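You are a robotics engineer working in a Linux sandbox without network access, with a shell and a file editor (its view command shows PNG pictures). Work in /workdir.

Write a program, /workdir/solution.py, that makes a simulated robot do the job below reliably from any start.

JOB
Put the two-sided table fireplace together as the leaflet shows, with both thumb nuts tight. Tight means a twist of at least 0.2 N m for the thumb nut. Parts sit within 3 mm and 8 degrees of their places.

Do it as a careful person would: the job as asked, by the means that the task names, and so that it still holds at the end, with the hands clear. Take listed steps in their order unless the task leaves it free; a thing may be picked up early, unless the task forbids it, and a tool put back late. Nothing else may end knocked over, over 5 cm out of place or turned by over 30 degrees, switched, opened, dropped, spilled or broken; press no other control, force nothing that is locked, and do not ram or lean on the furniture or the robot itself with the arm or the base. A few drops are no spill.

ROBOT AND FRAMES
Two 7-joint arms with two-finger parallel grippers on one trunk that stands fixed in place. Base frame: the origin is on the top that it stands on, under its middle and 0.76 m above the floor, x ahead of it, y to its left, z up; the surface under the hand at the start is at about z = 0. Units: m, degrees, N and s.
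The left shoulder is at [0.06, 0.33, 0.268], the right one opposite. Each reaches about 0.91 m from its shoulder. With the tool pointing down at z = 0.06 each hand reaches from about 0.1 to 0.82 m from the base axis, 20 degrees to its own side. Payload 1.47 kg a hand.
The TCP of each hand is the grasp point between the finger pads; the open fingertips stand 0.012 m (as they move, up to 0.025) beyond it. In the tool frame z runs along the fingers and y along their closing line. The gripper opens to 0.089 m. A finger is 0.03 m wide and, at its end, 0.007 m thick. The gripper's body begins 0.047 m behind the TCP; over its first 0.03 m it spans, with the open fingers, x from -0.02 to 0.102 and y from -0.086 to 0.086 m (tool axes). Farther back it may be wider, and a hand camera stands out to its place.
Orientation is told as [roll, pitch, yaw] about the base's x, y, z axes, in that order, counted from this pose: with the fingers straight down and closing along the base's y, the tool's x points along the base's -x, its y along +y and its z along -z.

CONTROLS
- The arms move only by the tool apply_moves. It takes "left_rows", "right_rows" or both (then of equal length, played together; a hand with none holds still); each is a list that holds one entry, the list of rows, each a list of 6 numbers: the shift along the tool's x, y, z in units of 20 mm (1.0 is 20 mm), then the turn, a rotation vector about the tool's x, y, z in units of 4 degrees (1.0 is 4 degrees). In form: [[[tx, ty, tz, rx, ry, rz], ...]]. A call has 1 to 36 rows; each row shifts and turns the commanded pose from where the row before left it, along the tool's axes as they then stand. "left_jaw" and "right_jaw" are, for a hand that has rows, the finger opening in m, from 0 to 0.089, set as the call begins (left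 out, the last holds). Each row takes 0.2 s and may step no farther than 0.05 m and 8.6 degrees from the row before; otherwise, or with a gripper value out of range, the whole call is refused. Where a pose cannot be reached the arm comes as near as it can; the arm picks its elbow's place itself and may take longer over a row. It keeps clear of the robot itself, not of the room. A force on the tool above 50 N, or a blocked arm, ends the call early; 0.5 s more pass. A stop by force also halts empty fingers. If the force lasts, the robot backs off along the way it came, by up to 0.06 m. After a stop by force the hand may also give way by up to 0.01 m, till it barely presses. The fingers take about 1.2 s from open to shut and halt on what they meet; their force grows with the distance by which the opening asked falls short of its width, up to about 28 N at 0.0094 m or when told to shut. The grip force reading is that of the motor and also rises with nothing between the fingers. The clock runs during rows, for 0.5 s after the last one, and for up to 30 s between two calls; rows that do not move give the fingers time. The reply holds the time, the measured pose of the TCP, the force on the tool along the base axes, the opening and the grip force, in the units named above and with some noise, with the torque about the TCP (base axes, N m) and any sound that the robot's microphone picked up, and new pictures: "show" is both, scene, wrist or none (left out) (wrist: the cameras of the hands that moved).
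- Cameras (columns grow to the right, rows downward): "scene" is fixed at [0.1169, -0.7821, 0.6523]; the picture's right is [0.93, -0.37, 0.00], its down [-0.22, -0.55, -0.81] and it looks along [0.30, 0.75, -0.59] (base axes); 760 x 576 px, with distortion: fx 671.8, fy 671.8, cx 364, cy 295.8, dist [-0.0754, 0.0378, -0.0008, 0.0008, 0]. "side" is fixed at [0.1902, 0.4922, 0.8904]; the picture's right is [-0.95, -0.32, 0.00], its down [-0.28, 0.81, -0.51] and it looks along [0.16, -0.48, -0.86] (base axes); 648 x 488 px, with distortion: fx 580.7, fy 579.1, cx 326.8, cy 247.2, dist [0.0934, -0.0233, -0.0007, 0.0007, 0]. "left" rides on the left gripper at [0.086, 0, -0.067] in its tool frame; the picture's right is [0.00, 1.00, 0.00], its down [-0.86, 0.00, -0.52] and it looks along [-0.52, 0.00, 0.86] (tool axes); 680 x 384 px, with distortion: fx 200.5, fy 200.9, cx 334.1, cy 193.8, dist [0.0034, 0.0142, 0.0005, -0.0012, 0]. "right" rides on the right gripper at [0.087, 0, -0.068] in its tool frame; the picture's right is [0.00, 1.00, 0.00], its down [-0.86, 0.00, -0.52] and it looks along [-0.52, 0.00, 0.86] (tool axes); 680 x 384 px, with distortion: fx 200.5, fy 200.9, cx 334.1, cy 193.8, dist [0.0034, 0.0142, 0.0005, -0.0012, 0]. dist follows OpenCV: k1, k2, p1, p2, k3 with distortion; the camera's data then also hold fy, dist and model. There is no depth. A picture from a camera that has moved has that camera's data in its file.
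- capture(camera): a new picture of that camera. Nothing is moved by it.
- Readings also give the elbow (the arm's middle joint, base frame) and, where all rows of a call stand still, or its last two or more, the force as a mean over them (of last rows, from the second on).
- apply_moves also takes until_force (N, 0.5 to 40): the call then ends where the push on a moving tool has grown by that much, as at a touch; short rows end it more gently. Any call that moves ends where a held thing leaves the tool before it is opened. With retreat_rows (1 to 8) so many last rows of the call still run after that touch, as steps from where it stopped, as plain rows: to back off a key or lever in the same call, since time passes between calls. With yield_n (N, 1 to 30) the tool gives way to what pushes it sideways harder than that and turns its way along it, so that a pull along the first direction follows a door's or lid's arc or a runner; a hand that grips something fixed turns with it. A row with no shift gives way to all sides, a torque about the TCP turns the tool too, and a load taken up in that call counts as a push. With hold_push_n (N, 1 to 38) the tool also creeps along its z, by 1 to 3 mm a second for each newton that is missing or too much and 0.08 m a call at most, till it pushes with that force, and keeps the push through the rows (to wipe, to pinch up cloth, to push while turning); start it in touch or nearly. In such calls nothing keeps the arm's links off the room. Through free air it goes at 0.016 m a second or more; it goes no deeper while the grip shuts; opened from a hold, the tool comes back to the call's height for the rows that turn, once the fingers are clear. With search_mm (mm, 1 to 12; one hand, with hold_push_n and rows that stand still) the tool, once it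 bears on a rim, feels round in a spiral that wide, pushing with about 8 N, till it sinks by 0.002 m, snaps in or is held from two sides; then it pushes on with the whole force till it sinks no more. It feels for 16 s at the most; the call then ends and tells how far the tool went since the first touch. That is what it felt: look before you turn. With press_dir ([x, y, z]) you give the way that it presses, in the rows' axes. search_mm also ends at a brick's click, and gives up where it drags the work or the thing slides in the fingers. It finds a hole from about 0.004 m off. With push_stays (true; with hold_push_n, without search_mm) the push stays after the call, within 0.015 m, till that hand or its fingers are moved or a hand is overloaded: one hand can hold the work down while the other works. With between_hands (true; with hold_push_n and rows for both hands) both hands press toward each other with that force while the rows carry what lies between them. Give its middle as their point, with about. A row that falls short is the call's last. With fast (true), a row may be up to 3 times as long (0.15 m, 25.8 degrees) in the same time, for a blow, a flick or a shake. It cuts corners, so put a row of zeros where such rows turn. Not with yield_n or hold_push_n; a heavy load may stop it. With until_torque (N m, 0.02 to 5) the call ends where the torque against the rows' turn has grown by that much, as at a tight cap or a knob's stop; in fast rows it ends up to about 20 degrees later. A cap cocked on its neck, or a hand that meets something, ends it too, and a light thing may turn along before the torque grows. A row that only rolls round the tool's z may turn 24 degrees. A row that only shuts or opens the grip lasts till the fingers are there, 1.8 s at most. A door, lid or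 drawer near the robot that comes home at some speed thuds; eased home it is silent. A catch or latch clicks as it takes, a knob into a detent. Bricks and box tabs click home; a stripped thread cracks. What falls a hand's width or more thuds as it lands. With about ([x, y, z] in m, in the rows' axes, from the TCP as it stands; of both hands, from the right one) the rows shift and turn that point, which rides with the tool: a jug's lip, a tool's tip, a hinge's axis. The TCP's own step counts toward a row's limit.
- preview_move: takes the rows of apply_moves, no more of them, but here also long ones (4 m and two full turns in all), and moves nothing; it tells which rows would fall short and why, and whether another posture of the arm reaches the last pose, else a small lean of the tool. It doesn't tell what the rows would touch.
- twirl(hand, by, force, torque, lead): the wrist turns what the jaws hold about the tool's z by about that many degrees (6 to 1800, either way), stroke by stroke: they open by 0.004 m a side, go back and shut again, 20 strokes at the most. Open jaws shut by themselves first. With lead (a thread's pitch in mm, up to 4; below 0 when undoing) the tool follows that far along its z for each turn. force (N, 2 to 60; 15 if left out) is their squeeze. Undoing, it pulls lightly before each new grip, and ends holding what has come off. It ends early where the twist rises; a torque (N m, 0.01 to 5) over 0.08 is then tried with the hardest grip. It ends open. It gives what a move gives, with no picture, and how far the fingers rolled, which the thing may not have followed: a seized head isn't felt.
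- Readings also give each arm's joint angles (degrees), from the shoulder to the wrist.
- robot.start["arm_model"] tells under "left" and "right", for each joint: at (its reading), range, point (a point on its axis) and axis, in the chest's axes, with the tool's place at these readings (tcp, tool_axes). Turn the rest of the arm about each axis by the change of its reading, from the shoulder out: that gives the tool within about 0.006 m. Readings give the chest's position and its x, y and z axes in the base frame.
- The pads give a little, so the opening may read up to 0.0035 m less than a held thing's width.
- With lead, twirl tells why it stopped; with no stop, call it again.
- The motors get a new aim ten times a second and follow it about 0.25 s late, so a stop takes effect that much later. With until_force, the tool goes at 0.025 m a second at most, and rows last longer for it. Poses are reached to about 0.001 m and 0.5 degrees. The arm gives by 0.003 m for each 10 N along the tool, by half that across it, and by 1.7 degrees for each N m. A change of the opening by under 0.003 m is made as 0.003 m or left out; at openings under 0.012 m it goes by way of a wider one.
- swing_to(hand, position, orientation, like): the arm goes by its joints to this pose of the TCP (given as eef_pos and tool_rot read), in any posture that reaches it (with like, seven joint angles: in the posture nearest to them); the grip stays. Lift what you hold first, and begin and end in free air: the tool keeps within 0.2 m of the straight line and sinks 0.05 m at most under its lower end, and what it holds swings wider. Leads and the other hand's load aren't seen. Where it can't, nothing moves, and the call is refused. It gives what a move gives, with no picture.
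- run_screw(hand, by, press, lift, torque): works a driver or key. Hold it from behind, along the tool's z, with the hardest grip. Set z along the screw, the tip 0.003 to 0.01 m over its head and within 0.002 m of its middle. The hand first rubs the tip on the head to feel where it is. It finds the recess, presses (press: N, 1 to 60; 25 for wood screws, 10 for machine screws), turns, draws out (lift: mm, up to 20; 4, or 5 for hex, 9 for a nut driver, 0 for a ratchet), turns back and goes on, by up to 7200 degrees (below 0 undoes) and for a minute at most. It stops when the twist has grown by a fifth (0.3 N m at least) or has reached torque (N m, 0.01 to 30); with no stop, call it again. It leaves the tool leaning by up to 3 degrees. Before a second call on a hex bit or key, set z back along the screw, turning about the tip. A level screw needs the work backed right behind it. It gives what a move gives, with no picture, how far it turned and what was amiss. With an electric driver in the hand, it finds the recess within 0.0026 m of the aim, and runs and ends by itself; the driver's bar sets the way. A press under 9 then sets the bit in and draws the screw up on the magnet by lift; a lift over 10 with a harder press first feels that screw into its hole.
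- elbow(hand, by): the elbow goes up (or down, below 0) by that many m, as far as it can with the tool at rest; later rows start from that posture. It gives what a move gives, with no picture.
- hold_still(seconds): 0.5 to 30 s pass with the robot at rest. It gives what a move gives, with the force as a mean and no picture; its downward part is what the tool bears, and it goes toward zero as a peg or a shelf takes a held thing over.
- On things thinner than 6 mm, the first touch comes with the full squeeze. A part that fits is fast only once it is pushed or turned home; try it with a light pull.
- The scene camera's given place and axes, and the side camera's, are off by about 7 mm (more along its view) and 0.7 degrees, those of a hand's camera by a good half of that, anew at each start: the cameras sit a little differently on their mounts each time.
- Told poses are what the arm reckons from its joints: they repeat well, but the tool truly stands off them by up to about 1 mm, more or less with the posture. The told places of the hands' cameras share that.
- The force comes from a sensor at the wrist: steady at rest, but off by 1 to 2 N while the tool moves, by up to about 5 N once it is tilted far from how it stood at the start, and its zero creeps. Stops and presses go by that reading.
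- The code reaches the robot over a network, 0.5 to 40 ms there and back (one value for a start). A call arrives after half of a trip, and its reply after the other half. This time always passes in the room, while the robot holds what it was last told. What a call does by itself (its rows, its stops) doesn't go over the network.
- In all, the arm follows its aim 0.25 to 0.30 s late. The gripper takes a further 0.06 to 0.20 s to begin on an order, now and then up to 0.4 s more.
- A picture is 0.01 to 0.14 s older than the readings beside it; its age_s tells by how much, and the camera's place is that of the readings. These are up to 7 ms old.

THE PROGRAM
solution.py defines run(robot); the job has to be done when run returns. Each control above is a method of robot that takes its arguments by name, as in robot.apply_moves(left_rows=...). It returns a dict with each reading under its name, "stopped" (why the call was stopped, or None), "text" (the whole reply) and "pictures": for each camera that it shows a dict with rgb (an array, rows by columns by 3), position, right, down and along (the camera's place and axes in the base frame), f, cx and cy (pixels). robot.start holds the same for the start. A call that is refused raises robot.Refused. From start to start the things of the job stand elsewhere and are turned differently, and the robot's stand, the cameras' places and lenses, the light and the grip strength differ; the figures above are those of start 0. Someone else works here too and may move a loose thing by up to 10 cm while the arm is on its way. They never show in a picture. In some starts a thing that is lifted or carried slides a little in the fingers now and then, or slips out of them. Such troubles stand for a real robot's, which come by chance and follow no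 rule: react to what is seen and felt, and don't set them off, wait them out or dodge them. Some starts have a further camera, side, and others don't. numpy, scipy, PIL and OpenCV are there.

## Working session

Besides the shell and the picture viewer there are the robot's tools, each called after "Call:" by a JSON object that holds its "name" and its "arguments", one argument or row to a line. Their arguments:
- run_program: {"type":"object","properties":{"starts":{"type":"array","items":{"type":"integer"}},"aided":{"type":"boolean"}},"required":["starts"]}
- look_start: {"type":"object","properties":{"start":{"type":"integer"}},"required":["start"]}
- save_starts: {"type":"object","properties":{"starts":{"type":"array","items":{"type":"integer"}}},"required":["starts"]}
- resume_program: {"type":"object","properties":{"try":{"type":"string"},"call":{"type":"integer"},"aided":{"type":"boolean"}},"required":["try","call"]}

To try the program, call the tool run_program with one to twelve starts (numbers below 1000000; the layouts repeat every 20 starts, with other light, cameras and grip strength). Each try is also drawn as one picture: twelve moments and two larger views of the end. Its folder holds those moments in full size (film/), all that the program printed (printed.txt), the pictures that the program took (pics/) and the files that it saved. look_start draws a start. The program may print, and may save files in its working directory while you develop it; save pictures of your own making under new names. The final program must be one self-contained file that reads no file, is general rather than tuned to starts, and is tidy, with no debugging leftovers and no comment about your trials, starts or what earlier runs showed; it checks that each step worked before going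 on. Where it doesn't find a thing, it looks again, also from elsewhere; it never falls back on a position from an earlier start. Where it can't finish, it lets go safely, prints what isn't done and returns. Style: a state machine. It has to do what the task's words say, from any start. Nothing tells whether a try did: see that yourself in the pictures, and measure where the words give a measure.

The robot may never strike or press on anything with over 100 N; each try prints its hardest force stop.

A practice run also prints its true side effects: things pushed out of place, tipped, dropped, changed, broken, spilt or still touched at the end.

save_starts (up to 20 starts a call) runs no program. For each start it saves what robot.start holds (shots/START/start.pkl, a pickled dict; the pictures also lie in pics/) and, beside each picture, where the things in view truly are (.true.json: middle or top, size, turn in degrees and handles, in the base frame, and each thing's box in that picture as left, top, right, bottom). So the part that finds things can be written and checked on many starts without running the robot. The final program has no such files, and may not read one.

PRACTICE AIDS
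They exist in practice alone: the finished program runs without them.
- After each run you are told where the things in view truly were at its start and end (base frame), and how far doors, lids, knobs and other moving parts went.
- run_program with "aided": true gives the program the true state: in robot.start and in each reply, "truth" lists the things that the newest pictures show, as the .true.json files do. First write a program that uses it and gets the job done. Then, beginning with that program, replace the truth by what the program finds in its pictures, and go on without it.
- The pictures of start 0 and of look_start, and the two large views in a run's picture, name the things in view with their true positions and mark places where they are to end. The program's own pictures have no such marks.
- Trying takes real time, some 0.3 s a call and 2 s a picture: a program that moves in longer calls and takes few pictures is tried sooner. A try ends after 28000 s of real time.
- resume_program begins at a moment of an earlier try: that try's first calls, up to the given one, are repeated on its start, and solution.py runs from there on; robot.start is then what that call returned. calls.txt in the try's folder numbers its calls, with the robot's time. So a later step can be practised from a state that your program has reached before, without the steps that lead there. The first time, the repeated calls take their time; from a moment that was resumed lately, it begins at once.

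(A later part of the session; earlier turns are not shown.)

```bash
cd /workdir && cat src/f_job.py
```

```text
# ---------------------------------------------------------------------------------------------
# The job
# ---------------------------------------------------------------------------------------------

# Where a hand looks from: its camera's place ahead of and to its own side of the plinth, its height and yaw.
PLINTH_VIEWS = ((-0.06, -0.05, 0.21, 10), (0.0, -0.1, 0.3, 90), (0.07, 0.07, 0.21, 180))
LOOKOUTS = (((-0.04, 0.15, 0.26, 90), (0.08, 0.26, 0.26, 180)),
            ((-0.1, 0.0, 0.24, 10), (-0.02, 0.06, 0.24, 170)),
            ((0.0, 0.28, 0.3, 90), (0.0, 0.3, 0.3, 0)))
CAMERA_X = 0.086
CORNER_TILT, CORNER_INSET = 5, 0.004
FIRST_TURN, TIGHTENING_TORQUE = 32, 0.35
ON_STUD = 0.008
MOST_DETOURS = 10


class Job:
    """The state machine. Each state is a method that returns the next one."""

    def __init__(self, robot):
        self.robot = robot
        self.arms = [Arm(robot, "left"), Arm(robot, "right")]
        self.steps = leaflet()
        self.plinth = None
        self.calibrated, self.parked = set(), set()
        self.loose, self.placed, self.racks = [], [], []
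        self.doubted, self.vacated, self.dropped, self.traces = [], [], [], []
        self.plan = self.hold = self.tare = self.pending = None
        self.misses = []
        self.setbacks, self.detours = Counter(), 0

    def run(self):
        state = self.find_plinth
        while state:
            state = self.attempt(state)

    def attempt(self, state):
        try:
            return state()
        except Trouble as trouble:
            print(f"{state.__name__}: {trouble}")
            if state in (self.give_up, self.finish):
                return self.finish if state == self.give_up else self.report
            self.detours += 1
            if self.plan:
                self.setbacks.update([self.plan.arm, (self.plan.arm, id(self.plan.grasp))])
            return self.recover if self.detours <= MOST_DETOURS else self.give_up

    # What is known

    @property
    def step(self):
        return self.plan.step

    @property
    def assembly(self):
        return [self.plinth] + self.placed

    @property
    def scenery(self):
        """The things that may hide others."""
        return self.assembly + self.loose

    @property
    def things(self):
        return self.scenery + self.racks

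    @property
    def ceiling(self):
        held = self.plan.part if self.hold is not None else None
        return ceiling_of([thing for thing in self.things if thing is not held])

    def place_of(self, step):
        return self.plinth.pose @ step.place if step.final else step.place

    @property
    def take(self):
        """The tool pose that takes the part at hand."""
        return upright(self.plan.part.pose) @ self.plan.grasp.take

    @property
    def seat(self):
        """Where the part at hand is to end."""
        return self.place_of(self.step) @ turn(z=self.plan.spin)

    @property
    def corner(self):
        """The point of the part at hand that enters first."""
        return -np.sign(self.hold[0, 0]) * CORNER_FIRST.get(self.step.kind, 0) * X

    def poised(self, offset, tilted=False, yaw=0):
        """The tool pose that holds the part with its corner at an offset from its seat."""
        tilt = tilted * CORNER_TILT * np.sign(self.corner[0])
        return self.seat @ pose(self.corner + offset, (0, tilt, yaw)) @ pose(-self.corner) @ self.hold

    def offset(self, tool):
        return apply(inv(self.seat) @ tool @ inv(self.hold), self.corner) - self.corner

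    def sits_badly(self):
        """Whether the part has slid far in the fingers, or so that the hand would not fit in at its seat."""
        around = np.vstack([thing.solid for thing in self.things if thing is not self.plan.part])
        slide = distance(self.hold, self.plan.grasp.hold)
        return slide > 0.012 or clearance(self.poised(0), self.plan.arm.opening, around) < -0.002

    def missing(self):
        return Counter(step.kind for step in self.steps) - Counter(thing.role for thing in self.placed + self.loose)

    def trust(self, thing):
        """Less for a thing that was not borne out before, or that lies far from where such a part has been."""
        gaps = [distance(thing.pose, trace.pose) for trace in self.traces if trace.role == thing.role]
        stray = min(gaps, default=1) / 0.2 if thing.kind in RIGHTING else 0.5 * (min(gaps, default=0) > 0.12)
        return (1 - stray ** 2) * 0.8 ** sum(map(thing.resembles, self.doubted))

    # Planning

    def options(self, parts, choices, things):
        """The ways to take one of the parts; an arm and a grasp cost more after a setback."""
        count = self.setbacks
        return [plan._replace(cost=plan.cost + 3 * count[plan.arm] + 5 * count[plan.arm, id(plan.grasp)])
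                for plan in takings(self.arms, parts, choices, things)]

    def plan_direct(self, parts, step, things):
        if parts[0].kind in RIGHTING:
            return self.plan_righting(parts[0], things)
        return bring(self.options(parts, GRASPS[step.kind], things), step, self.place_of(step), things)

    def free_places(self, kind, things):
        """Where a part may be stood: in front of the plinth, or where one like it was taken from."""
        front = self.plinth.pose[:3, 3] * (1, 1, 0) - 0.14 * X
        yaws = range(90, 90 + max(SHAPES[kind].period, 1), 90)
        places = [pose(front + y * Y, (0, 0, yaw)) for y in (0, 0.08, -0.08) for yaw in yaws]
        places += [thing.pose for thing in self.vacated if thing.role == role_of(kind)]
        return (place for place in places if not any(map(Thing(kind, place).crowds, things)))

    def plan_relay(self, parts, things, step=None):
        """Plan to move one of the parts to a free place; with a step, to one from which it can go on to its seat."""
        kind = parts[0].kind
        options = self.options(parts, GRASPS[kind] + RELAY_GRASPS[kind], things) if kind in RELAY_GRASPS else []
        for place in self.free_places(kind, self.things) if options else ():
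            plan = bring(options, set_down(kind, place), place, things)
            later = [thing for thing in things if thing is not plan.part]
            cost = plan.cost + RELAY_COST + (self.plan_direct([Thing(kind, place)], step, later).cost if step else 0)
            if cost < np.inf:
                return plan._replace(cost=cost)
        return NO_PLAN

    def plan_righting(self, part, things):
        """Plan to set a fallen part down on one edge, past the point from which it drops toward upright."""
        options, best = self.options([part], GRASPS[part.kind], things), NO_PLAN
        others = [thing for thing in things if thing is not part]
        for place in self.free_places(part.kind, others) if options else ():
            edge = place @ turn(x=-RIGHTING[part.kind])
            edge = shift(z=place[2, 3] - Thing(part.kind, edge).solid[:, 2].min()) @ edge
            plan = bring(options, set_down(part.kind, edge), edge, others)
            best = cheapest(best, plan._replace(cost=plan.cost + 20 * abs(place[1, 3] - self.plinth.pose[1, 3])))
        return best

    def plan_step(self, parts, step, things):
        plan = self.plan_direct(parts, step, things)
        return plan if plan.cost < RELAY_COST + 2 else cheapest(plan, self.plan_relay(parts, things, step))

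    def plan_room(self, parts, step, neighbour):
        """Plan to move a part that stands in the way of a step's parts."""
        later = self.plan_step(parts, step, [thing for thing in self.things if thing is not neighbour])
        plan = self.plan_relay([neighbour], self.things)
        return plan._replace(cost=plan.cost + min(later.cost, 100))

    # Getting about and looking

    def park(self, arm):
        """Take a hand up and out to its own side."""
        if arm.name not in self.parked:
            bearing = np.arcsin(np.clip((arm.side * self.plinth.pose[1, 3] + 0.2) / 0.33, 0, 0.8))
            x, y = arm.points[0, :2] + 0.33 * np.array([np.cos(bearing), arm.side * np.sin(bearing)])
            arm.travel(hand_down(x, y, 0.42, 90 * arm.side), self.ceiling + 0.05)
            self.parked.add(arm.name)

    def use(self, arm):
        self.park(next(other for other in self.arms if other is not arm))
        self.parked.discard(arm.name)

    def tour(self, arm, stations):
        """Pictures from those of the stations that the hand can reach."""
        self.use(arm)
        views = []
        for ahead, aside, z, yaw in stations:
            eye = self.plinth.pose[:2, 3] + (ahead, arm.side * aside)
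            tool = hand_down(*eye, max(z, self.ceiling + 0.025), arm.side * yaw) @ shift(x=-CAMERA_X)
            if arm.posture(tool) is not None:
                arm.travel(tool, self.ceiling + 0.025)
                views.append(arm.look())
        return views

    def see_assembly(self, view):
        """Fit the assembly to a picture by its topmost large part; if that is not convincing, see if it has moved."""
        anchor = next((thing for thing in self.placed if thing.kind == "hood"), self.plinth)
        others = [thing for thing in self.scenery if thing is not anchor]
        seen = Thing(anchor.kind, anchor.pose)
        best, change = refind(seen, [view], others, SETTLED, 0.5), seen.pose @ inv(anchor.pose)
        for frame in candidates(view, anchor.kind, anchor.pose[2, 3], 3) if best < 0.65 else ():
            seen.pose = frame @ turn(z=180 * (frame[:3, 0] @ anchor.pose[:3, 0] < 0))
            moved = [Thing(t.kind, seen.pose @ inv(anchor.pose) @ t.pose) for t in self.assembly if t is not anchor]
            mark = refind(seen, [view], moved + self.loose, SETTLED)
            if mark > max(best + 0.1, 0.55):
                best, change = mark, seen.pose @ inv(anchor.pose)
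        if best < 0.25:
            raise Trouble("the assembly is not where it was seen")
        for thing in self.assembly:
            thing.pose = change @ thing.pose

    def see_plinth(self, views):
        """Fit the plinth to some pictures. Little of it shows under the hood, which overrules a fit that strays."""
        refind(self.plinth, views, self.scenery, SETTLED, 0)
        for hood in (thing.pose for thing in self.placed if thing.kind == "hood"):
            under = at_height(hood, 0) @ turn(z=180 * (hood[:3, 0] @ self.plinth.pose[:3, 0] < 0))
            if distance(under @ self.step.place, self.seat) > 0.003:
                self.plinth.pose = under

    def see_held(self, view):
        """Measure how the part sits in the hand. One that is only to be set down may go by feel instead."""
        part = self.plan.part
        mark, frame = fit_held(part.kind, view, self.hold)
        if mark >= SURE:
            part.pose, self.hold = frame, inv(frame) @ view.tool
        elif self.step.final:
            raise Trouble(f"the {part.kind} is not seen in the hand")

    def spot(self, view, thing):
        """The pose at which a picture shows a thing about where it is thought to be, or None."""
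        seen, others = Thing(thing.kind, thing.pose), [other for other in self.scenery if other is not thing]
        nudge(seen, view, others, 0.004)
        fit(seen, [view], others, LEVEL)
        shown = distance(seen.pose, thing.pose) < 0.007 and support(seen, [view], others)[0] > SURE
        return seen.pose if shown else None

    def shows(self, views, thing):
        return any(self.spot(view, thing) is not None for view in views)

    # States: finding things

    def find_plinth(self):
        """Find the plinth roughly, in the first pictures or else from above the table."""
        for ahead in (None, 0.3, 0.4, 0.5):
            found = []
            for arm in self.arms:
                if ahead:
                    arm.travel(hand_down(ahead, 0.15 * arm.side, 0.36, 0), 0.3)
                view = arm.look()
                found.append(spot_plinth(view, candidates(view, "plinth", 0, 3)))
            mark, seen = max(found, key=lambda guess: guess[0])
            if mark > 0.55:
                self.plinth = Thing("plinth", upright(seen.pose, 0) @ turn(z=180 * (seen.pose[0, 1] < 0)))
                return self.learn_optics
        raise Trouble("the plinth is not found")

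    def learn_optics(self):
        for arm in self.arms:
            if arm.name not in self.calibrated:
                aside = 0.02 * self.detours * np.array([0, -1, 0.5, 0])
                arm.optics = Optics()
                views = self.tour(arm, PLINTH_VIEWS + aside)
                if len(views) < 2 or not calibrate(views, self.plinth):
                    raise Trouble("the plinth is not seen clearly")
                self.calibrated.add(arm.name)
        return self.survey

    def survey(self):
        """Find the loose parts afresh, from more places as long as some are missing or in doubt."""
        wanted = Counter(step.kind for step in self.steps[len(self.placed):])
        known, found, every_view = self.loose, [], []
        self.traces += known
        upset = {thing.role for thing in known if thing.kind in RIGHTING} | set(list(wanted)[:bool(self.traces)])
        kinds = list(wanted) + [kind for kind in RIGHTING if role_of(kind) in upset]
        for stations in LOOKOUTS:
            for arm in sorted(self.arms, key=lambda arm: arm.name in self.parked):
                views = self.tour(arm, stations)
                every_view += views
                for kind in kinds if views else ():
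                    hints = [thing.pose for thing in known if thing.role == role_of(kind)]
                    for thing in guesses(kind, views, self.assembly, wanted[role_of(kind)] + 3, hints):
                        if kind not in RIGHTING:
                            found.append((thing, views))
                        elif self.trust(thing) > 0:
                            refind(thing, views, self.assembly, RESTING)
                            found.append((thing, every_view))
                for pane in (thing for thing in self.dropped if views and thing.kind == "glass pane"):
                    found += [(thing, views) for thing in leanings(pane, views, self.assembly)]
            self.loose = pick_out(found, wanted, self.assembly, self.trust)
            if not self.missing() and all(self.trust(thing) == 1 for thing in self.loose):
                break
        panes = [thing for thing in self.loose if thing.kind == "glass pane"]
        self.racks += [Thing("rack", upright(pane.pose, TRAY_FLOOR)) for pane in panes]
        return self.choose

    # States: taking a part

    def choose(self):
        """Plan the leaflet's next step, or else a move that makes it possible."""
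        if len(self.placed) == len(self.steps):
            return self.finish
        step, self.plan = self.steps[len(self.placed)], None
        parts = [thing for thing in self.loose if thing.role == step.kind]
        parts = [thing for thing in parts if thing.kind == step.kind] or parts[:1]
        if not parts:
            raise Trouble(f"no {step.kind} is found")
        plan = self.plan_step(parts, step, self.things)
        for thing in self.loose:
            if plan.cost > RELAY_COST + 2 and thing not in parts and any(map(thing.crowds, parts)):
                plan = cheapest(plan, self.plan_room(parts, step, thing))
        if plan.cost == np.inf:
            raise Trouble(f"no way to take the {step.kind} is clear")
        self.plan = plan
        return self.approach

    def approach(self):
        """Look at the part from above and from close by, with the fingers opened for it."""
        arm, part, _, opening = self.plan[:4]
        self.use(arm)
        arm.travel(at_height(self.take, self.ceiling + 0.025), self.ceiling + 0.025)
        views = [arm.look()]
        self.confirm(views)
        arm.move(at_height(self.take, arm.aim[2, 3]), jaw=opening)
        arm.ease(at_height(self.take, part.solid[:, 2].max() + 0.012 + tip_depth(opening)))
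        self.confirm(views + [arm.look()])
        return self.prop_up if lean_of(part.pose) > 5 else self.grasp

    def confirm(self, views):
        part = self.plan.part
        mark = refind(part, views, self.scenery, RESTING)
        if len(views) > 1 and part.pose[2, 3] < 2 * TRAY_FLOOR:
            floor = TRAY_FLOOR * (part.pose[2, 3] > TRAY_FLOOR / 2)
            fit(part, views, self.scenery, LEVEL, prior=upright(part.pose, floor))
        if mark < 0.35 + 0.1 * len(views) or support(part, views[-1:], self.scenery)[0] < SURE:
            self.doubted.append(part)
            raise Trouble(f"the {part.kind} is not where it was seen")

    def prop_up(self):
        """Put the open fingers over the top of a leaning pane and push it upright."""
        arm, part = self.plan[:2]
        over = pose((part.pose - upright(part.pose))[:3, 2] * part.shape.plane) @ self.take
        arm.move(at_height(over, arm.aim[2, 3]))
        if arm.feel(over, 1.5, 0.001):
            arm.move(shift(z=0.001) @ arm.aim)
        if arm.feel(at_height(self.take, arm.aim[2, 3]), 3, 0.002):
            self.doubted.append(part)
            raise Trouble(f"the {part.kind} does not come upright")
        part.pose = upright(part.pose)
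        return self.grasp

    def grasp(self):
        (arm, part, grasp), take = self.plan[:3], self.take
        arm.move(at_height(take, arm.aim[2, 3]))
        if arm.feel(take, 3, 0.003) and arm.tool[2, 3] > take[2, 3] + 0.003:
            raise Trouble(f"the fingers do not get down to the {part.kind}")
        arm.grip(0)
        if abs(arm.opening - grasp.width) > (0.0013 if part.role in LOGS else 0.003):
            self.doubted.append(part)
            raise Trouble(f"the fingers did not close on the {part.kind}")
        self.hold = grasp.hold @ pose((inv(take) @ arm.tool)[:3, 3] * (1, 0, 1))
        self.vacated.insert(0, Thing(part.kind, upright(part.pose, min(part.pose[2, 3], TRAY_FLOOR))))
        self.misses = []
        return self.carry

    # States: placing it

    def carry(self):
        """Lift the part and bring it to where the camera sees both it and its seat."""
        arm = self.plan.arm
        height = self.ceiling + self.hold[2, 3] + 0.02 * (self.step.kind in RIGHTING)
        if arm.aim[2, 3] < height - 0.02:
            arm.move(shift(z=0.02) @ arm.aim, step=0.005)
        above = at_height(self.seat @ self.hold, height)
        backward = -unit(above[:3, 0] * (1, 1, 0))
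        sights = [pose(way * backward) @ above for way in (0.06, 0.04, 0.02) if self.step.final]
        arm.travel(next((sight for sight in sights if arm.posture(sight) is not None), above), height)
        return self.align

    def align(self):
        """Measure the part in the hand and its seat, from aside and again just above the entry."""
        arm, step = self.plan.arm, self.step
        views = [arm.look()]
        self.see_held(views[0])
        if not step.gate:
            return self.stand
        if step.final:
            self.see_assembly(views[0])
            self.see_plinth(views)
            if self.sits_badly():
                self.put_back()
                raise Trouble(f"the {step.kind} sits badly in the hand")
        arm.move(at_height(self.poised(0), arm.aim[2, 3]), step=0.02)
        arm.ease(self.poised((step.entry + 0.01) * Z))
        views.append(arm.look())
        self.see_held(views[1])
        if step.final:
            self.see_plinth(views)
        self.tare = arm.load
        return self.start_thread if step.kind == "thumb nut" else self.enter

    def stand(self):
        """Lower a part until it touches: at a free place, or at whatever height where it was taken from."""
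        arm = self.plan.arm
        arm.move(at_height(self.poised(0), arm.aim[2, 3]), step=0.02)
        self.tare = arm.load
        touched = arm.feel(self.poised(0.005 * Z), 3) or arm.feel(self.poised(-0.009 * Z), 3, 0.001)
        if self.step.place is not self.vacated[0].pose and (not touched or self.offset(arm.tool)[2] > 0.005):
            raise Trouble(f"the {self.step.kind} does not come to stand")
        return self.release

    def enter(self):
        """Dab at the likeliest spots until the part slips in."""
        arm, step, back = self.plan.arm, self.step, inv(self.seat)
        inset = -CORNER_INSET * np.sign(self.corner)
        level, margin = step.gate, 0.006
        arm.move(self.poised(inset + (step.entry + 0.01) * Z, True))
        if step.entry > step.gate:
            arm.ease(self.poised((level + margin) * Z))
        for _ in range(12):
            misses = [(apply(back, at), back[:3, :3] @ push) for at, push in self.misses]
            spot = inset + likeliest(misses, not inset.any())
            above = self.poised(spot + (level + margin) * Z, True)
            arm.reckon()
            arm.move(at_height(arm.aim, above[2, 3]), above)
            tare = arm.load
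            if not arm.feel(self.poised(spot + (level - 0.005) * Z, True), 1.5, 0.0006):
                return self.level_off if inset.any() else self.lower
            touch = self.offset(arm.tool)
            arm.move(shift(z=-0.001) @ arm.aim, still=2)
            self.misses.append((apply(self.seat, touch), (arm.load - tare)[0]))
            level, margin = max(touch[2], step.gate - 0.002), 0.002
        raise Trouble(f"the {step.kind} does not go in")

    def level_off(self):
        """With one corner in the slot, slide to the slot's end and let the other corner down."""
        arm = self.plan.arm
        along = np.sign(self.corner)
        for force in (1, 1.5, 2.5, 3.5):
            arm.feel(self.poised(self.offset(arm.aim) + 0.01 * along, True), force, 0.0005)
            corner = self.offset(arm.aim)
            arm.feel(self.poised(corner - 0.0003 * along - 0.002 * Z), 3, 0.001)
            far_corner = apply(inv(self.seat) @ arm.tool @ inv(self.hold), -self.corner)
            if far_corner[2] < self.step.gate - 0.004:
                arm.move(self.poised(self.offset(arm.aim) - 0.0002 * along))
                return self.lower
            arm.move(self.poised(corner, True))
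            arm.give_way(self.tare)
        raise Trouble(f"the {self.step.kind} does not go in at both ends")

    def lower(self):
        """Take the part down until it rests on its seat, giving way where it binds."""
        arm = self.plan.arm
        seat, stops = self.poised(0)[2, 3], [np.inf] * 5
        while len(stops) < 25:
            force = min(1.5 * len(stops) - 4.5, 10)
            near = arm.aim[2, 3] < seat + 0.006
            if near or not arm.feel(at_height(arm.aim, seat + 0.004), force, 0.003):
                if not arm.feel(at_height(arm.aim, seat - 0.009), force, 0.001):
                    raise Trouble(f"the {self.step.kind} meets no seat")
            short = arm.tool[2, 3] - seat
            if short < 0.0015 or stops[-2] - 0.0005 < short < 0.005:
                return self.release
            if short > stops[-5] - 0.001:
                break
            stops.append(short)
            arm.give_way(self.tare)
        raise Trouble(f"the {self.step.kind} binds on its way down")

    def start_thread(self):
        """Press the nut on, feeling round if need be, and turn it a little, until light pulls find it threaded."""
        arm, gate = self.plan.arm, self.step.gate
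        clear = self.poised((gate + 0.006) * Z)[2, 3]
        for width in (0, 0.004, 0.007):
            arm.reckon()
            arm.move(at_height(self.poised(0), arm.aim[2, 3]))
            if not arm.feel(self.poised((gate - 0.005) * Z), 2 if width else 6, 0.0006):
                break
            if width:
                arm.press(arm.aim, 8, search_mm=1000 * width)
            arm.press(self.poised(self.offset(arm.aim), yaw=-FIRST_TURN), 5)
            if all(arm.feel(at_height(arm.aim, clear), 5, 0.0005) for _ in range(2)):
                return self.release
        raise Trouble("the thumb nut does not take the thread")

    def release(self):
        arm, part, grasp = self.plan[:3]
        held = arm.tool @ inv(self.hold)
        part.pose, self.hold, self.pending = self.seat, None, self.verify
        if self.step.final:
            self.loose.remove(part)
            self.placed.append(part)
            if part.kind == "glass pane":
                return self.steady
            if part.kind == "thumb nut":
                part.pose[:2, 3], self.pending = held[:2, 3], self.check_nut
        arm.grip(grasp.width + RELEASE_GAP)
        return self.tighten if self.pending == self.check_nut else self.verify

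    def steady(self):
        """Let a pane go by degrees; as long as it tips in its slot, stand it up again."""
        arm, part, grasp = self.plan[:3]
        tool = at_height(part.pose @ grasp.hold, arm.aim[2, 3])
        for again in range(12):
            if again:
                arm.move(tool)
                arm.grip(0)
                arm.move(shift(z=0.003) @ tool)
                arm.feel(shift(z=-0.005) @ tool, 3, 0.001)
            for gap in (0.003, 0.02):
                arm.move(arm.aim, jaw=grasp.width + gap, still=10)
            seen = self.spot(arm.look(), part)
            if seen is not None and abs((inv(part.pose) @ seen)[1, 3]) < 0.002:
                break
        return self.verify

    def tighten(self):
        """Run the nut down its stud and tighten it."""
        arm, nut = self.plan.arm, self.plan.part
        if distance(nut.pose, self.seat) > ON_STUD:
            raise Trouble("the thumb nut is not on its stud")
        for _ in range(6):
            grip = at_height(upright(arm.aim @ DOWN), 0) @ DOWN
            grip[:3, 3] = nut.pose[:3, 3] + (self.plan.grasp.hold[2, 3] + 0.003) * Z
            arm.move(at_height(grip, arm.aim[2, 3]))
            arm.ease(grip)
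            stopped = arm.call("twirl", hand=arm.name, by=1800, force=20, torque=TIGHTENING_TORQUE,
                               lead=1000 * THREAD_PITCH)
            arm.aim = arm.tool
            if stopped and "torque asked" in stopped:
                self.pending = self.verify
                return self.verify
        raise Trouble("the thumb nut does not get tight")

    def check_nut(self):
        """Look at a nut that did not get tight: go on if it is on its stud, or else take it again."""
        nut, view = self.plan.part, self.plan.arm.look()
        self.see_assembly(view)
        mark = refind(nut, [view], self.scenery, RESTING)
        nut.pose = at_height(nut.pose, self.seat[2, 3])
        if mark > SURE and distance(nut.pose, self.seat) < ON_STUD:
            return self.tighten
        self.placed.remove(nut)
        self.loose.append(nut)
        self.pending = None
        return self.choose

    def verify(self):
        """Draw the hand back and see that the part is at its place."""
        arm, part = self.plan.arm, self.plan.part
        if arm.aim[2, 3] < self.ceiling + 0.02:
            arm.ease(shift(z=0.03) @ arm.aim if self.step.final else arm.aim @ shift(z=-0.04))
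        arm.rise(self.ceiling + 0.025)
        if not self.step.final:
            self.pending, self.detours, part.pose = None, self.detours + 1, upright(part.pose)
            if self.detours > MOST_DETOURS:
                return self.give_up
            return self.survey if self.trust(part) < 1 or part.kind in RIGHTING else self.choose
        seen = self.shows([arm.look()], part) or self.shows(self.tour(arm, PLINTH_VIEWS), part)
        self.pending = None
        if not seen:
            self.placed.remove(part)
            raise Trouble(f"the {part.kind} is not seen at its place")
        self.setbacks, self.detours, self.doubted, self.dropped = Counter(), 0, [], []
        return self.choose

    # States: setbacks and the end

    def recover(self):
        """Get the hand clear, then go on from what is still certain."""
        if len(self.calibrated) < len(self.arms):
            return self.find_plinth
        if not self.plan:
            return self.survey
        arm, part, grasp = self.plan[:3]
        if self.hold is not None and arm.opening < grasp.width - 0.004:
            if np.linalg.norm(self.offset(arm.tool)[:2]) < 0.008:
                return self.release
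            part.pose, self.hold = upright(arm.tool @ inv(self.hold), TRAY_FLOOR), None
            self.dropped.append(part)
        if self.hold is None:
            arm.grip(min(arm.opening, grasp.width) + RELEASE_GAP)
        if arm.withdraw(self.ceiling + (0.025 if self.hold is None else self.hold[2, 3])):
            if self.hold is not None and part.kind == "thumb nut" and np.linalg.norm(self.offset(arm.tool)) < 0.015:
                return self.release
            arm.give_way(np.zeros((2, 3)) if self.tare is None else self.tare)
            raise Trouble("the hand is caught")
        if self.hold is None:
            return self.pending or self.survey
        if self.setbacks[arm, id(grasp)] % 3 == 0:
            self.put_back()
        return self.carry

    def put_back(self):
        self.plan = self.plan._replace(step=set_down(self.plan.part.kind, self.vacated[0].pose), spin=0)
        self.doubted.append(Thing(self.step.kind, self.step.place))
        self.misses = []

    def give_up(self):
        """Stand a part that is still in the hand on whatever lies under it, and get the hands clear."""
        if self.hold is not None:
            self.put_back()
            self.carry()
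            self.stand()
            self.release()
        return self.finish

    def finish(self):
        for arm in self.arms if self.plinth else ():
            arm.withdraw(self.ceiling + 0.025)
            self.park(arm)
        return self.report

    def report(self):
        left = [f"place the {step.kind}" for step in self.steps[len(self.placed):]]
        left = ["tighten the thumb nut"] * (self.pending == self.check_nut) + left
        print("Not done: " + ", ".join(left) if left else "The fireplace is put together and both nuts are tight.")
```

```bash
cd /workdir && cat src/a_geometry.py src/c_vision.py
```

```text
"""Put the two-sided table fireplace together as its leaflet shows.

Everything is found with the hand cameras, by fitting edge models of the parts to their pictures.
A state machine takes each part through: choose, pick, align, insert, release and verify.
Lengths are in metres, angles in degrees, poses are 4 x 4 matrices in the base frame.
"""
import itertools
from collections import Counter, namedtuple

import cv2
import numpy as np
from scipy.spatial.transform import Rotation

# ---------------------------------------------------------------------------------------------
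# Poses
# ---------------------------------------------------------------------------------------------

X, Y, Z = np.eye(3)
DOWN = np.diag([-1.0, 1.0, -1.0, 1.0])
inv = np.linalg.inv


def pose(position=(0, 0, 0), rotvec=(0, 0, 0)):
    result = np.eye(4)
    result[:3, :3] = cv2.Rodrigues(np.radians(np.asarray(rotvec, float)))[0]
    result[:3, 3] = position
    return result


def shift(x=0.0, y=0.0, z=0.0):
    return pose((x, y, z))


def turn(x=0.0, y=0.0, z=0.0):
    return pose(rotvec=(x, y, z))


def rotvec_of(frame):
    return Rotation.from_matrix(frame[:3, :3]).as_rotvec(degrees=True)


def yaw_of(frame):
    return np.degrees(np.arctan2(frame[1, 0], frame[0, 0]))


def lean_of(frame):
    return np.degrees(np.arccos(np.clip(frame[2, 2], -1, 1)))


def upright(frame, z=None):
    """The same place and yaw, standing level."""
    return pose((frame[0, 3], frame[1, 3], frame[2, 3] if z is None else z), (0, 0, yaw_of(frame)))


def at_height(frame, z):
    return shift(z=z - frame[2, 3]) @ frame


def apply(frame, points):
    return np.asarray(points) @ frame[:3, :3].T + frame[:3, 3]


def unit(vectors):
    return vectors / (np.linalg.norm(vectors, axis=-1, keepdims=True) + 1e-12)


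def wrap(angle, period=360.0):
    return (angle + period / 2) % period - period / 2


def angle_between(a, b, opposite):
    """The angle between two sides of a triangle."""
    return np.degrees(np.arccos((a * a + b * b - opposite ** 2) / (2 * a * b)))


def distance(a, b):
    return np.linalg.norm(a[:3, 3] - b[:3, 3])


def box_gap(points, boxes):
    """Signed distance from each point to the nearest of some boxes, given as (low, high) corners."""
    over = np.maximum(boxes[:, 0] - points[:, None], points[:, None] - boxes[:, 1])
    return (np.linalg.norm(np.maximum(over, 0), axis=2) + np.minimum(over.max(2), 0)).min(1)


def hidden_by(points, eye, boxes):
    """Which points have one of the boxes between them and the eye."""
    ray = (eye - points)[:, None] + 1e-12
    near, far = (boxes[:, 0] - points[:, None]) / ray, (boxes[:, 1] - points[:, None]) / ray
    enter, leave = np.minimum(near, far).max(2), np.maximum(near, far).min(2)
    return (np.maximum(enter, 0) < np.minimum(leave, 1)).any(1)


def grown(boxes, margin):
    return boxes + np.array([-margin, margin])[:, None]


# ---------------------------------------------------------------------------------------------
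# Seeing
# ---------------------------------------------------------------------------------------------

SURE = 0.42
CAMERA_MOUNT = shift(0.0865, 0, -0.068) @ turn(z=90) @ turn(x=-31.16)

# How far a fit may move a thing: along x, y and z, and about them.
IN_HAND = (0.0003, 0.001, 0.003, 0.05, 1.0, 0.5)
HANGING = (0.0003, 0.001, 0.003, 0.05, 0.1, 0.5)
SETTLED = (0.0005, 0.0005, 0.00002, 0.01, 0.01, 0.5)
LEVEL = (0.02, 0.02, 0.00002, 0.01, 0.01, 20)
RESTING = (0.02, 0.02, 0.002, 0.01, 0.01, 20)
FREE = (0.02, 0.02, 0.01, 1.0, 1.0, 20)

Match = namedtuple("Match", "point pixel normal weight found")


class Optics:
    """What is learnt about a hand camera: its pose on the tool, and how it shows the grey plinth."""

    def __init__(self):
        self.mount, self.grey = CAMERA_MOUNT, np.full(3, 120.0)


class View:
    """One picture of a hand camera."""

    def __init__(self, picture, tool, opening, optics):
        self.tool, self.opening, self.optics = tool, opening, optics
        self.focal = np.array([picture["f"], picture.get("fy", picture["f"])])
        self.centre = np.array([picture["cx"], picture["cy"]])
        self.lens = np.asarray(picture.get("dist", np.zeros(5)), float)
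        self.rgb = cv2.GaussianBlur(picture["rgb"].astype(np.float32), (0, 0), 0.6)
        self.size = np.array(self.rgb.shape[1::-1])
        self.slopes = [cv2.Scharr(self.rgb, -1, 1 - i, i, scale=1 / 32) for i in (0, 1)]

    @property
    def camera(self):
        return self.tool @ self.optics.mount

    def project(self, points):
        local = apply(inv(self.camera), points)
        depth = np.maximum(local[..., 2], 1e-3)
        x, y = np.clip(local[..., 0] / depth, -3, 3), np.clip(local[..., 1] / depth, -3, 3)
        k1, k2, p1, p2, k3 = self.lens
        r = x * x + y * y
        scale = 1 + r * (k1 + r * (k2 + r * k3))
        bent = [x * scale + 2 * p1 * x * y + p2 * (r + 2 * x * x), y * scale + p1 * (r + 2 * y * y) + 2 * p2 * x * y]
        return np.stack(bent, -1) * self.focal + self.centre

    def clear(self, points, blockers=()):
        """Which points are in the picture, with neither the hand nor a blocker before them."""
        pixels = self.project(points)
        eye = self.camera[:3, 3]
        shown = ((pixels > 4) & (pixels < self.size - 5)).all(1)
        hand = hand_boxes(self.opening)
        solids = [(self.tool, grown(hand[hand[:, 0, 0] < 0], 0.0015))]
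        solids += [(thing.pose, grown(thing.shape.boxes, 0.001)) for thing in blockers]
        lifted = points + 0.003 * unit(eye - points)
        for frame, boxes in solids:
            back = inv(frame)
            local, source = apply(back, lifted), apply(back, eye)
            behind = hidden_by(local, source, np.array([[boxes[:, 0].min(0), boxes[:, 1].max(0)]]))
            if behind.any():
                shown[behind] &= ~hidden_by(local[behind], source, boxes)
        return shown

    def colours(self, points):
        return sample(self.rgb, self.project(points)[None])[0]

    def likeness(self, shape, colours):
        """How well colours suit a shape, from 0 to 1."""
        tone = np.log((colours + 1) / self.optics.grey)
        values = np.stack([tone.mean(-1), tone[..., 0] - tone[..., 2]], -1)
        excess = np.maximum(np.maximum(shape.colour[:, 0] - values, values - shape.colour[:, 1]), 0)
        return np.exp(-((excess / (0.2, 0.06)) ** 2).sum(-1))

    def edges(self, thing, others):
        """The visible edges of a thing: points, their pixels, image directions, dark sides and weights."""
        edges = thing.shape.edges(apply(inv(thing.pose), self.camera[:3, 3]))
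        shown = self.clear(apply(thing.pose, edges.point), [other for other in others if other is not thing])
        shown |= thing.kind == "fingers"
        point, tangent, dark, length = (field[shown] for field in edges)
        pixel = self.project(apply(thing.pose, point))
        along = (self.project(apply(thing.pose, point + 1e-4 * tangent)) - pixel) / 1e-4
        normal = unit(along)[:, ::-1] * (1, -1)
        side = np.sign(((self.project(apply(thing.pose, point + 1e-4 * dark)) - pixel) * normal).sum(1))
        return point, pixel, normal, side, length * np.linalg.norm(along, axis=1)

    def contrast(self, pixels, normal, side):
        """How clear an edge lies at pixels (edge points by tries by 2), from 0 to 1, and its raw slope."""
        tangent = normal[:, None, ::-1] * (1, -1)
        du, dv = (sum(sample(s, pixels + k * tangent) for k in (-1, 0, 1)) / 3 for s in self.slopes)
        nu, nv = normal[:, 0, None, None], normal[:, 1, None, None]
        across, along = du * nu + dv * nv, dv * nu - du * nv
        slope = np.sqrt((across ** 2).mean(2))
        strength = np.maximum(slope ** 2 - 2 * (along ** 2).mean(2), 0)
        strength *= across.sum(2) * side[:, None] <= 0
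        floor = 0.8 + 0.012 * sample(self.rgb, pixels).mean(2)
        return strength / (strength + floor ** 2), slope

    def match(self, thing, others, reach):
        """For each visible edge point, the nearest clear edge of the picture within reach (pixels)."""
        point, pixel, normal, side, weight = self.edges(thing, others)
        if not len(point):
            return Match(point, pixel, normal, weight, weight)
        steps = np.arange(-np.ceil(reach) - 1, np.ceil(reach) + 1.1, 0.5)
        clear, slope = self.contrast(pixel[:, None] + normal[:, None] * steps[:, None], normal, side)
        peak = (slope[:, 2:-2] > slope[:, 1:-3]) & (slope[:, 2:-2] >= slope[:, 3:-1])
        worth = peak * clear[:, 2:-2] * slope[:, 2:-2] ** 0.3 * np.exp(-(steps[2:-2] / reach) ** 2)
        rows, best = np.arange(len(point)), worth.argmax(1) + 2
        before, top, after = (slope[rows, best + k] for k in (-2, 0, 2))
        offset = steps[best] + np.clip(0.5 * (before - after) / np.minimum(before - 2 * top + after, -1e-6), -0.5, 0.5)
        found = clear[rows, best] * (worth.max(1) > 0)
        return Match(point, pixel + normal * offset[:, None], normal, weight, found)

    def misses(self, thing, match):
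        return ((self.project(apply(thing.pose, match.point)) - match.pixel) * match.normal).sum(1)


def sample(image, pixels):
    pixels = pixels.astype(np.float32)
    return cv2.remap(image, pixels[..., 0], pixels[..., 1], cv2.INTER_LINEAR, borderMode=cv2.BORDER_REPLICATE)


def support(thing, views, others=()):
    """The share of a thing's visible edges that the pictures bear out, and their length in pixels."""
    borne = total = 0.0
    for view in views:
        match = view.match(thing, others, 1.5)
        borne += (match.weight * match.found * np.exp(-(view.misses(thing, match) / 1.2) ** 2)).sum()
        total += match.weight.sum()
    return borne / (total + 10), total


def tint(thing, views, others=()):
    """How well the colour of a thing's visible surface suits its kind, from 0 to 1."""
    skin, marks = apply(thing.pose, thing.shape.skin), []
    for view in views:
        shown = view.clear(skin, [other for other in others if other is not thing])
        if shown.sum() > 3:
            marks.append(view.likeness(thing.shape, np.median(view.colours(skin[shown]), 0)))
    return np.mean(marks) if marks else 0.0


def merit(thing, views, others=()):
    """How surely the pictures show a thing at its pose, from 0 to 1."""
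    return support(thing, views, others)[0] * (0.4 + 0.6 * tint(thing, views, others))


def linearise(view, thing, match, reach):
    """Weighted misses of a match, and their change with a step of the thing and of the camera."""
    points = apply(thing.pose, match.point)
    pixels = view.project(points)
    push = np.stack([((view.project(points + 1e-5 * axis) - pixels) * match.normal).sum(1) for axis in (X, Y, Z)], 1)
    push /= 1e-5
    miss = ((pixels - match.pixel) * match.normal).sum(1)
    weight = np.sqrt(match.weight * match.found / (1 + (miss / (0.3 * reach)) ** 2) ** 2)

    def change(frame):
        moment = np.radians(np.cross(points - frame[:3, 3], push))
        return np.hstack([push @ frame[:3, :3], moment @ frame[:3, :3]]) * weight[:, None]

    return miss * weight, change(thing.pose), -change(view.camera)


def departure(start, frame):
    step = inv(start) @ frame
    return np.concatenate([step[:3, 3], rotvec_of(step)])


def fit(thing, views, others, slack, reaches=(3, 2, 1.5, 1.5), prior=None):
    """Move a thing onto its edges. The slack is how far it may leave the prior: x, y, z and turns."""
    prior = thing.pose if prior is None else prior
    stiffness = 1 / np.asarray(slack, float) ** 2
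    for reach in reaches:
        matches = [(view, view.match(thing, others, reach)) for view in views]
        for _ in range(2):
            normal, right = np.diag(stiffness), stiffness * departure(prior, thing.pose)
            for view, match in matches:
                miss, change, _ = linearise(view, thing, match, reach)
                normal, right = normal + change.T @ change, right + change.T @ miss
            step = -np.linalg.solve(normal, right)
            thing.pose = thing.pose @ pose(step[:3], step[3:])


def nudge(thing, view, others, reach, depth=0.0, swing=0.0):
    """Try a thing at small steps along its x and y, along the line of sight and in yaw; leave it where it fits best."""
    point, pixel, normal, side, weight = view.edges(thing, others)
    if len(point) < 10:
        return
    keep = slice(None, None, 1 + len(point) // 200)
    sight = apply(inv(thing.pose), view.camera[:3, 3]) - thing.shape.plane * Z
    fine = 1.2 * np.linalg.norm(sight) / view.focal[0]
    radius = np.linalg.norm(point[:, :2], axis=1).max()
    halves = *np.broadcast_to(reach, 2), depth
    steps = fine, fine, fine * np.linalg.norm(sight) / radius
    offsets = patch(*map(comb, halves, steps)) @ np.array([X, Y, unit(sight)])
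    best = []
    for yaw in comb(swing, np.degrees(fine / radius)):
        points = apply(turn(z=yaw), point[keep])[:, None] + offsets
        clear, slope = view.contrast(view.project(apply(thing.pose, points)), normal[keep], side[keep])
        marks = weight[keep] @ (clear * np.minimum(slope, 20) ** 0.3) * (1 - 1.5 * np.linalg.norm(offsets, axis=1))
        best.append((marks.max(), yaw, *offsets[marks.argmax()]))
    _, yaw, *offset = max(best)
    thing.pose = thing.pose @ pose(offset, (0, 0, yaw))


def comb(half, step):
    return span(half, 2 * min(int(np.ceil(half / step)), 30) + 1)


def refind(thing, views, others, slack, swing=3):
    """Fit a thing that is about at its pose: from there, from what each picture suggests, and along its length."""
    others, best = [other for other in others if other is not thing], 0
    for view, reach, yaw in [(None, 0, 0)] + [(view, 0.006, swing) for view in views] + [(views[-1], (0.025, 0), 0)]:
        seen = Thing(thing.kind, thing.pose)
        if view:
            nudge(seen, view, others, reach, swing=yaw)
        fit(seen, views, others, slack)
        mark = support(seen, views, others)[0]
        if mark > best + 0.02:
            best, thing.pose = mark, seen.pose
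    return best


def fit_held(kind, view, hold):
    """The support and the pose of a part in the hand: as it was gripped, or else slid or swung between the pads."""
    axes, best, frame = np.abs(hold[:3, :3]), 0, None
    slack, enough = (HANGING, 0.55) if kind in ("glass pane", "thumb nut") else (IN_HAND, 0.75)
    for swing, sag, reach in ((0, 0, 0.004), *itertools.product((0, 4, -4, 8, -8, 13, -13), (0, 0.015), [0.015])):
        gripped = shift(z=-sag) @ view.tool @ turn(y=swing) @ inv(hold)
        seen = Thing(kind, gripped)
        nudge(seen, view, (), axes[:2, :2] @ (reach, 0.0005), reach - 0.002)
        fit(seen, [view], (), np.kron(np.eye(2), axes) @ slack, prior=gripped if reach < 0.01 else None)
        mark = support(seen, [view])[0]
        if mark > best + 0.03 + 3 * (reach + sag):
            best, frame = mark, seen.pose
        if best > enough:
            break
    return best, frame


def candidates(view, kind, floor, count):
    """Likely level poses of a kind of thing: its key edges, matched over a top view of the picture."""
    shape = SHAPES[kind]
    keys = shape.samples[shape.samples[:, 17] > 0]
    radius = np.linalg.norm(keys[:, :2], axis=1).max()
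    cell = 0.003 if radius > 0.1 else 0.0015
    eye, height = view.camera[:3, 3], floor + shape.plane
    reach = 1.2 * (eye[2] - height)
    middle = eye[:2] + 0.35 * reach * unit(view.camera[:2, 2])
    xs, ys = (np.arange(c - reach, c + reach, cell) for c in middle)
    ground = np.stack([*np.meshgrid(xs, ys), np.full((len(ys), len(xs)), height)], -1)
    colours = sample(view.rgb, view.project(ground))
    top = np.log(colours + 25)
    coarse = ground[::4, ::4]
    shown = view.clear(coarse.reshape(-1, 3)).reshape(coarse.shape[:2]).astype(np.float32)
    shown = cv2.resize(shown, top.shape[1::-1], interpolation=cv2.INTER_NEAREST)
    dx, dy = (cv2.Scharr(top, -1, 1 - i, i, scale=1 / 32) for i in (0, 1))
    scale = shown / ((dx ** 2 + dy ** 2).mean(2) + 0.02 ** 2)
    maps = [(dx ** 2 - dy ** 2).mean(2) * scale, 2 * (dx * dy).mean(2) * scale]
    maps += [-d.mean(2) * np.sqrt(scale) for d in (dx, dy)]
    maps = cv2.GaussianBlur(np.stack(maps, -1), (0, 0), 0.8)
    half = int(radius / cell) + 2
    suits = view.likeness(shape, cv2.GaussianBlur(colours, (0, 0), 1)).astype(np.float32)
    maps, suits = (cv2.copyMakeBorder(m, half, half, half, half, cv2.BORDER_CONSTANT) for m in (maps, suits))
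    lengthwise = np.abs(keys[:, 3]) > 0.99
    weight = keys[:, 15] / np.sqrt(np.where(lengthwise, keys[lengthwise, 15].sum(), keys[~lengthwise, 15].sum()))
    yaws = np.arange(0, np.clip(shape.period, 1, 180), np.degrees(2.2 * cell / radius))
    scores = []
    for yaw in yaws:
        spin = turn(z=yaw)
        column, row = np.round(apply(spin, keys[:, :3])[:, :2] / cell).astype(int).T + half
        (tx, ty), dark = apply(spin, keys[:, 3:6])[:, :2].T, apply(spin, keys[:, 12:15])[:, :2]
        plain = ~dark.any(1)
        pattern = np.zeros((2 * half + 1, 2 * half + 1, 4), np.float32)
        values = np.column_stack([plain * (ty ** 2 - tx ** 2), plain * -2 * tx * ty, dark])
        np.add.at(pattern, (row, column), values * weight[:, None] / weight.sum())
        column, row = np.round(apply(spin, shape.skin)[:, :2] / cell).astype(int).T + half
        skin = np.zeros(pattern.shape[:2], np.float32)
        np.add.at(skin, (row, column), 1 / len(row))
        painted = cv2.matchTemplate(suits, skin, cv2.TM_CCORR)
        scores.append(cv2.matchTemplate(maps, pattern, cv2.TM_CCORR) * (0.2 + 0.8 * painted ** 2))
    best, which = np.max(scores, 0), np.argmax(scores, 0)
    rows, columns = np.nonzero((best >= cv2.dilate(best, np.ones((13, 13)))) & (best > 0.12))
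    order = np.argsort(-best[rows, columns])[:count]
    return [pose((xs[c], ys[r], floor), (0, 0, yaws[which[r, c]])) for r, c in zip(rows[order], columns[order])]


def guesses(kind, views, others, count, hints):
    """Things of a kind that some pictures of one place may show."""
    found = []
    for frame in hints + [frame for view in views for frame in candidates(view, kind, TRAY_FLOOR, count)]:
        if not any(distance(frame, other.pose) < 0.003 for other in found):
            for spin in range(0, max(SHAPES[kind].period, 1), 180):
                found.append(Thing(kind, frame @ turn(z=spin)))
                fit(found[-1], views, others, RESTING, (4, 3, 2, 1.5))
    return found


def leanings(pane, views, others):
    """Guesses for a dropped pane that has come down beside its slot in the rack and leans on something."""
    found = [Thing(pane.kind, upright(pane.pose, RACK_HEIGHT) @ turn(x=side * roll))
             for side in (1, -1) for roll in range(15, 41, 5)]
    for thing in found:
        refind(thing, views, others, RESTING)
    return found


def pick_out(found, wanted, others, trust):
    """Of some guesses, each with its pictures, the best and most trusted ones, up to the wanted number of each part."""
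    chosen, wanted = [], Counter(wanted)
    while True:
        known = others + chosen
        found = [(thing, views) for thing, views in found
                 if wanted[thing.role] and not any(map(thing.overlaps, known))]
        marks = [merit(thing, views, known) for thing, views in found]
        if not marks or max(marks) < SURE:
            return chosen
        best, views = found[np.argmax([(mark >= SURE) * mark * trust(thing) for mark, (thing, _) in zip(marks, found)])]
        fit(best, views, known, RESTING)
        chosen.append(best)
        wanted[best.role] -= 1
        found = [guess for guess, mark in zip(found, marks) if mark > SURE / 2 and guess[0] is not best]


def spot_plinth(view, frames):
    """The best fit of the plinth to one picture from some rough poses, with its support."""
    fits = []
    for frame in frames:
        seen = Thing("plinth", frame)
        nudge(seen, view, (), 0.005, 0.018, 1.5)
        fit(seen, [view], (), FREE, (3, 3, 2, 2, 1.5))
        fits.append((support(seen, [view])[0], seen))
    return max(fits, key=lambda guess: guess[0], default=(0, None))


def calibrate(views, plinth):
    """Find a camera's optics, and the plinth, from several pictures of the plinth and the open fingers."""
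    optics = views[0].optics
    mount, shake = np.repeat((0.01, 1), 3), np.repeat((0.0002, 0.04), 3)
    slack = np.concatenate([(0.02, 0.02, 0.001, 0.1, 0.1, 20), mount, *[shake] * len(views)])
    for stage in range(4):
        matches = []
        for view in views:
            frames = [plinth.pose] if stage else candidates(view, "plinth", 0, 3)
            frames = [f @ turn(z=180 * (f[:3, 0] @ plinth.pose[:3, 0] < 0)) for f in frames]
            mark, seen = spot_plinth(view, frames)
            if mark < 0.55:
                return False
            fingers = Thing("fingers", view.tool)
            matches.append((view.match(seen, (), 1.5), fingers, view.match(fingers, (), 5 - stage)))
            if not stage:
                plinth.pose = upright(seen.pose, 0)
        for width in (60, 20, 6, 3, 2):
            normal, right = np.diag(1 / slack ** 2), np.zeros(len(slack))
            right[:6] = departure(upright(plinth.pose, 0), plinth.pose) / slack[:6] ** 2
            for i, (view, (match, fingers, outline)) in enumerate(zip(views, matches)):
                miss, by_thing, by_camera = linearise(view, plinth, match, width)
                change = np.zeros((len(miss), len(slack)))
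                change[:, :6], change[:, 6:12], change[:, 12 + 6 * i:18 + 6 * i] = by_thing, by_camera, by_camera
                normal, right = normal + change.T @ change, right + change.T @ miss
                if stage:
                    miss, _, by_camera = linearise(view, fingers, outline, width)
                    normal[6:12, 6:12] += by_camera.T @ by_camera
                    right[6:12] += by_camera.T @ miss
            step = -np.linalg.solve(normal, right)
            plinth.pose = plinth.pose @ pose(step[:3], step[3:6])
            optics.mount = optics.mount @ pose(step[6:9], step[9:12])
    plinth.pose = upright(plinth.pose, 0)
    optics.grey = np.median(np.vstack([view.colours(apply(plinth.pose, plinth.shape.skin)) for view in views]), 0)
    return min(support(plinth, [view])[0] for view in views) > 0.55
```

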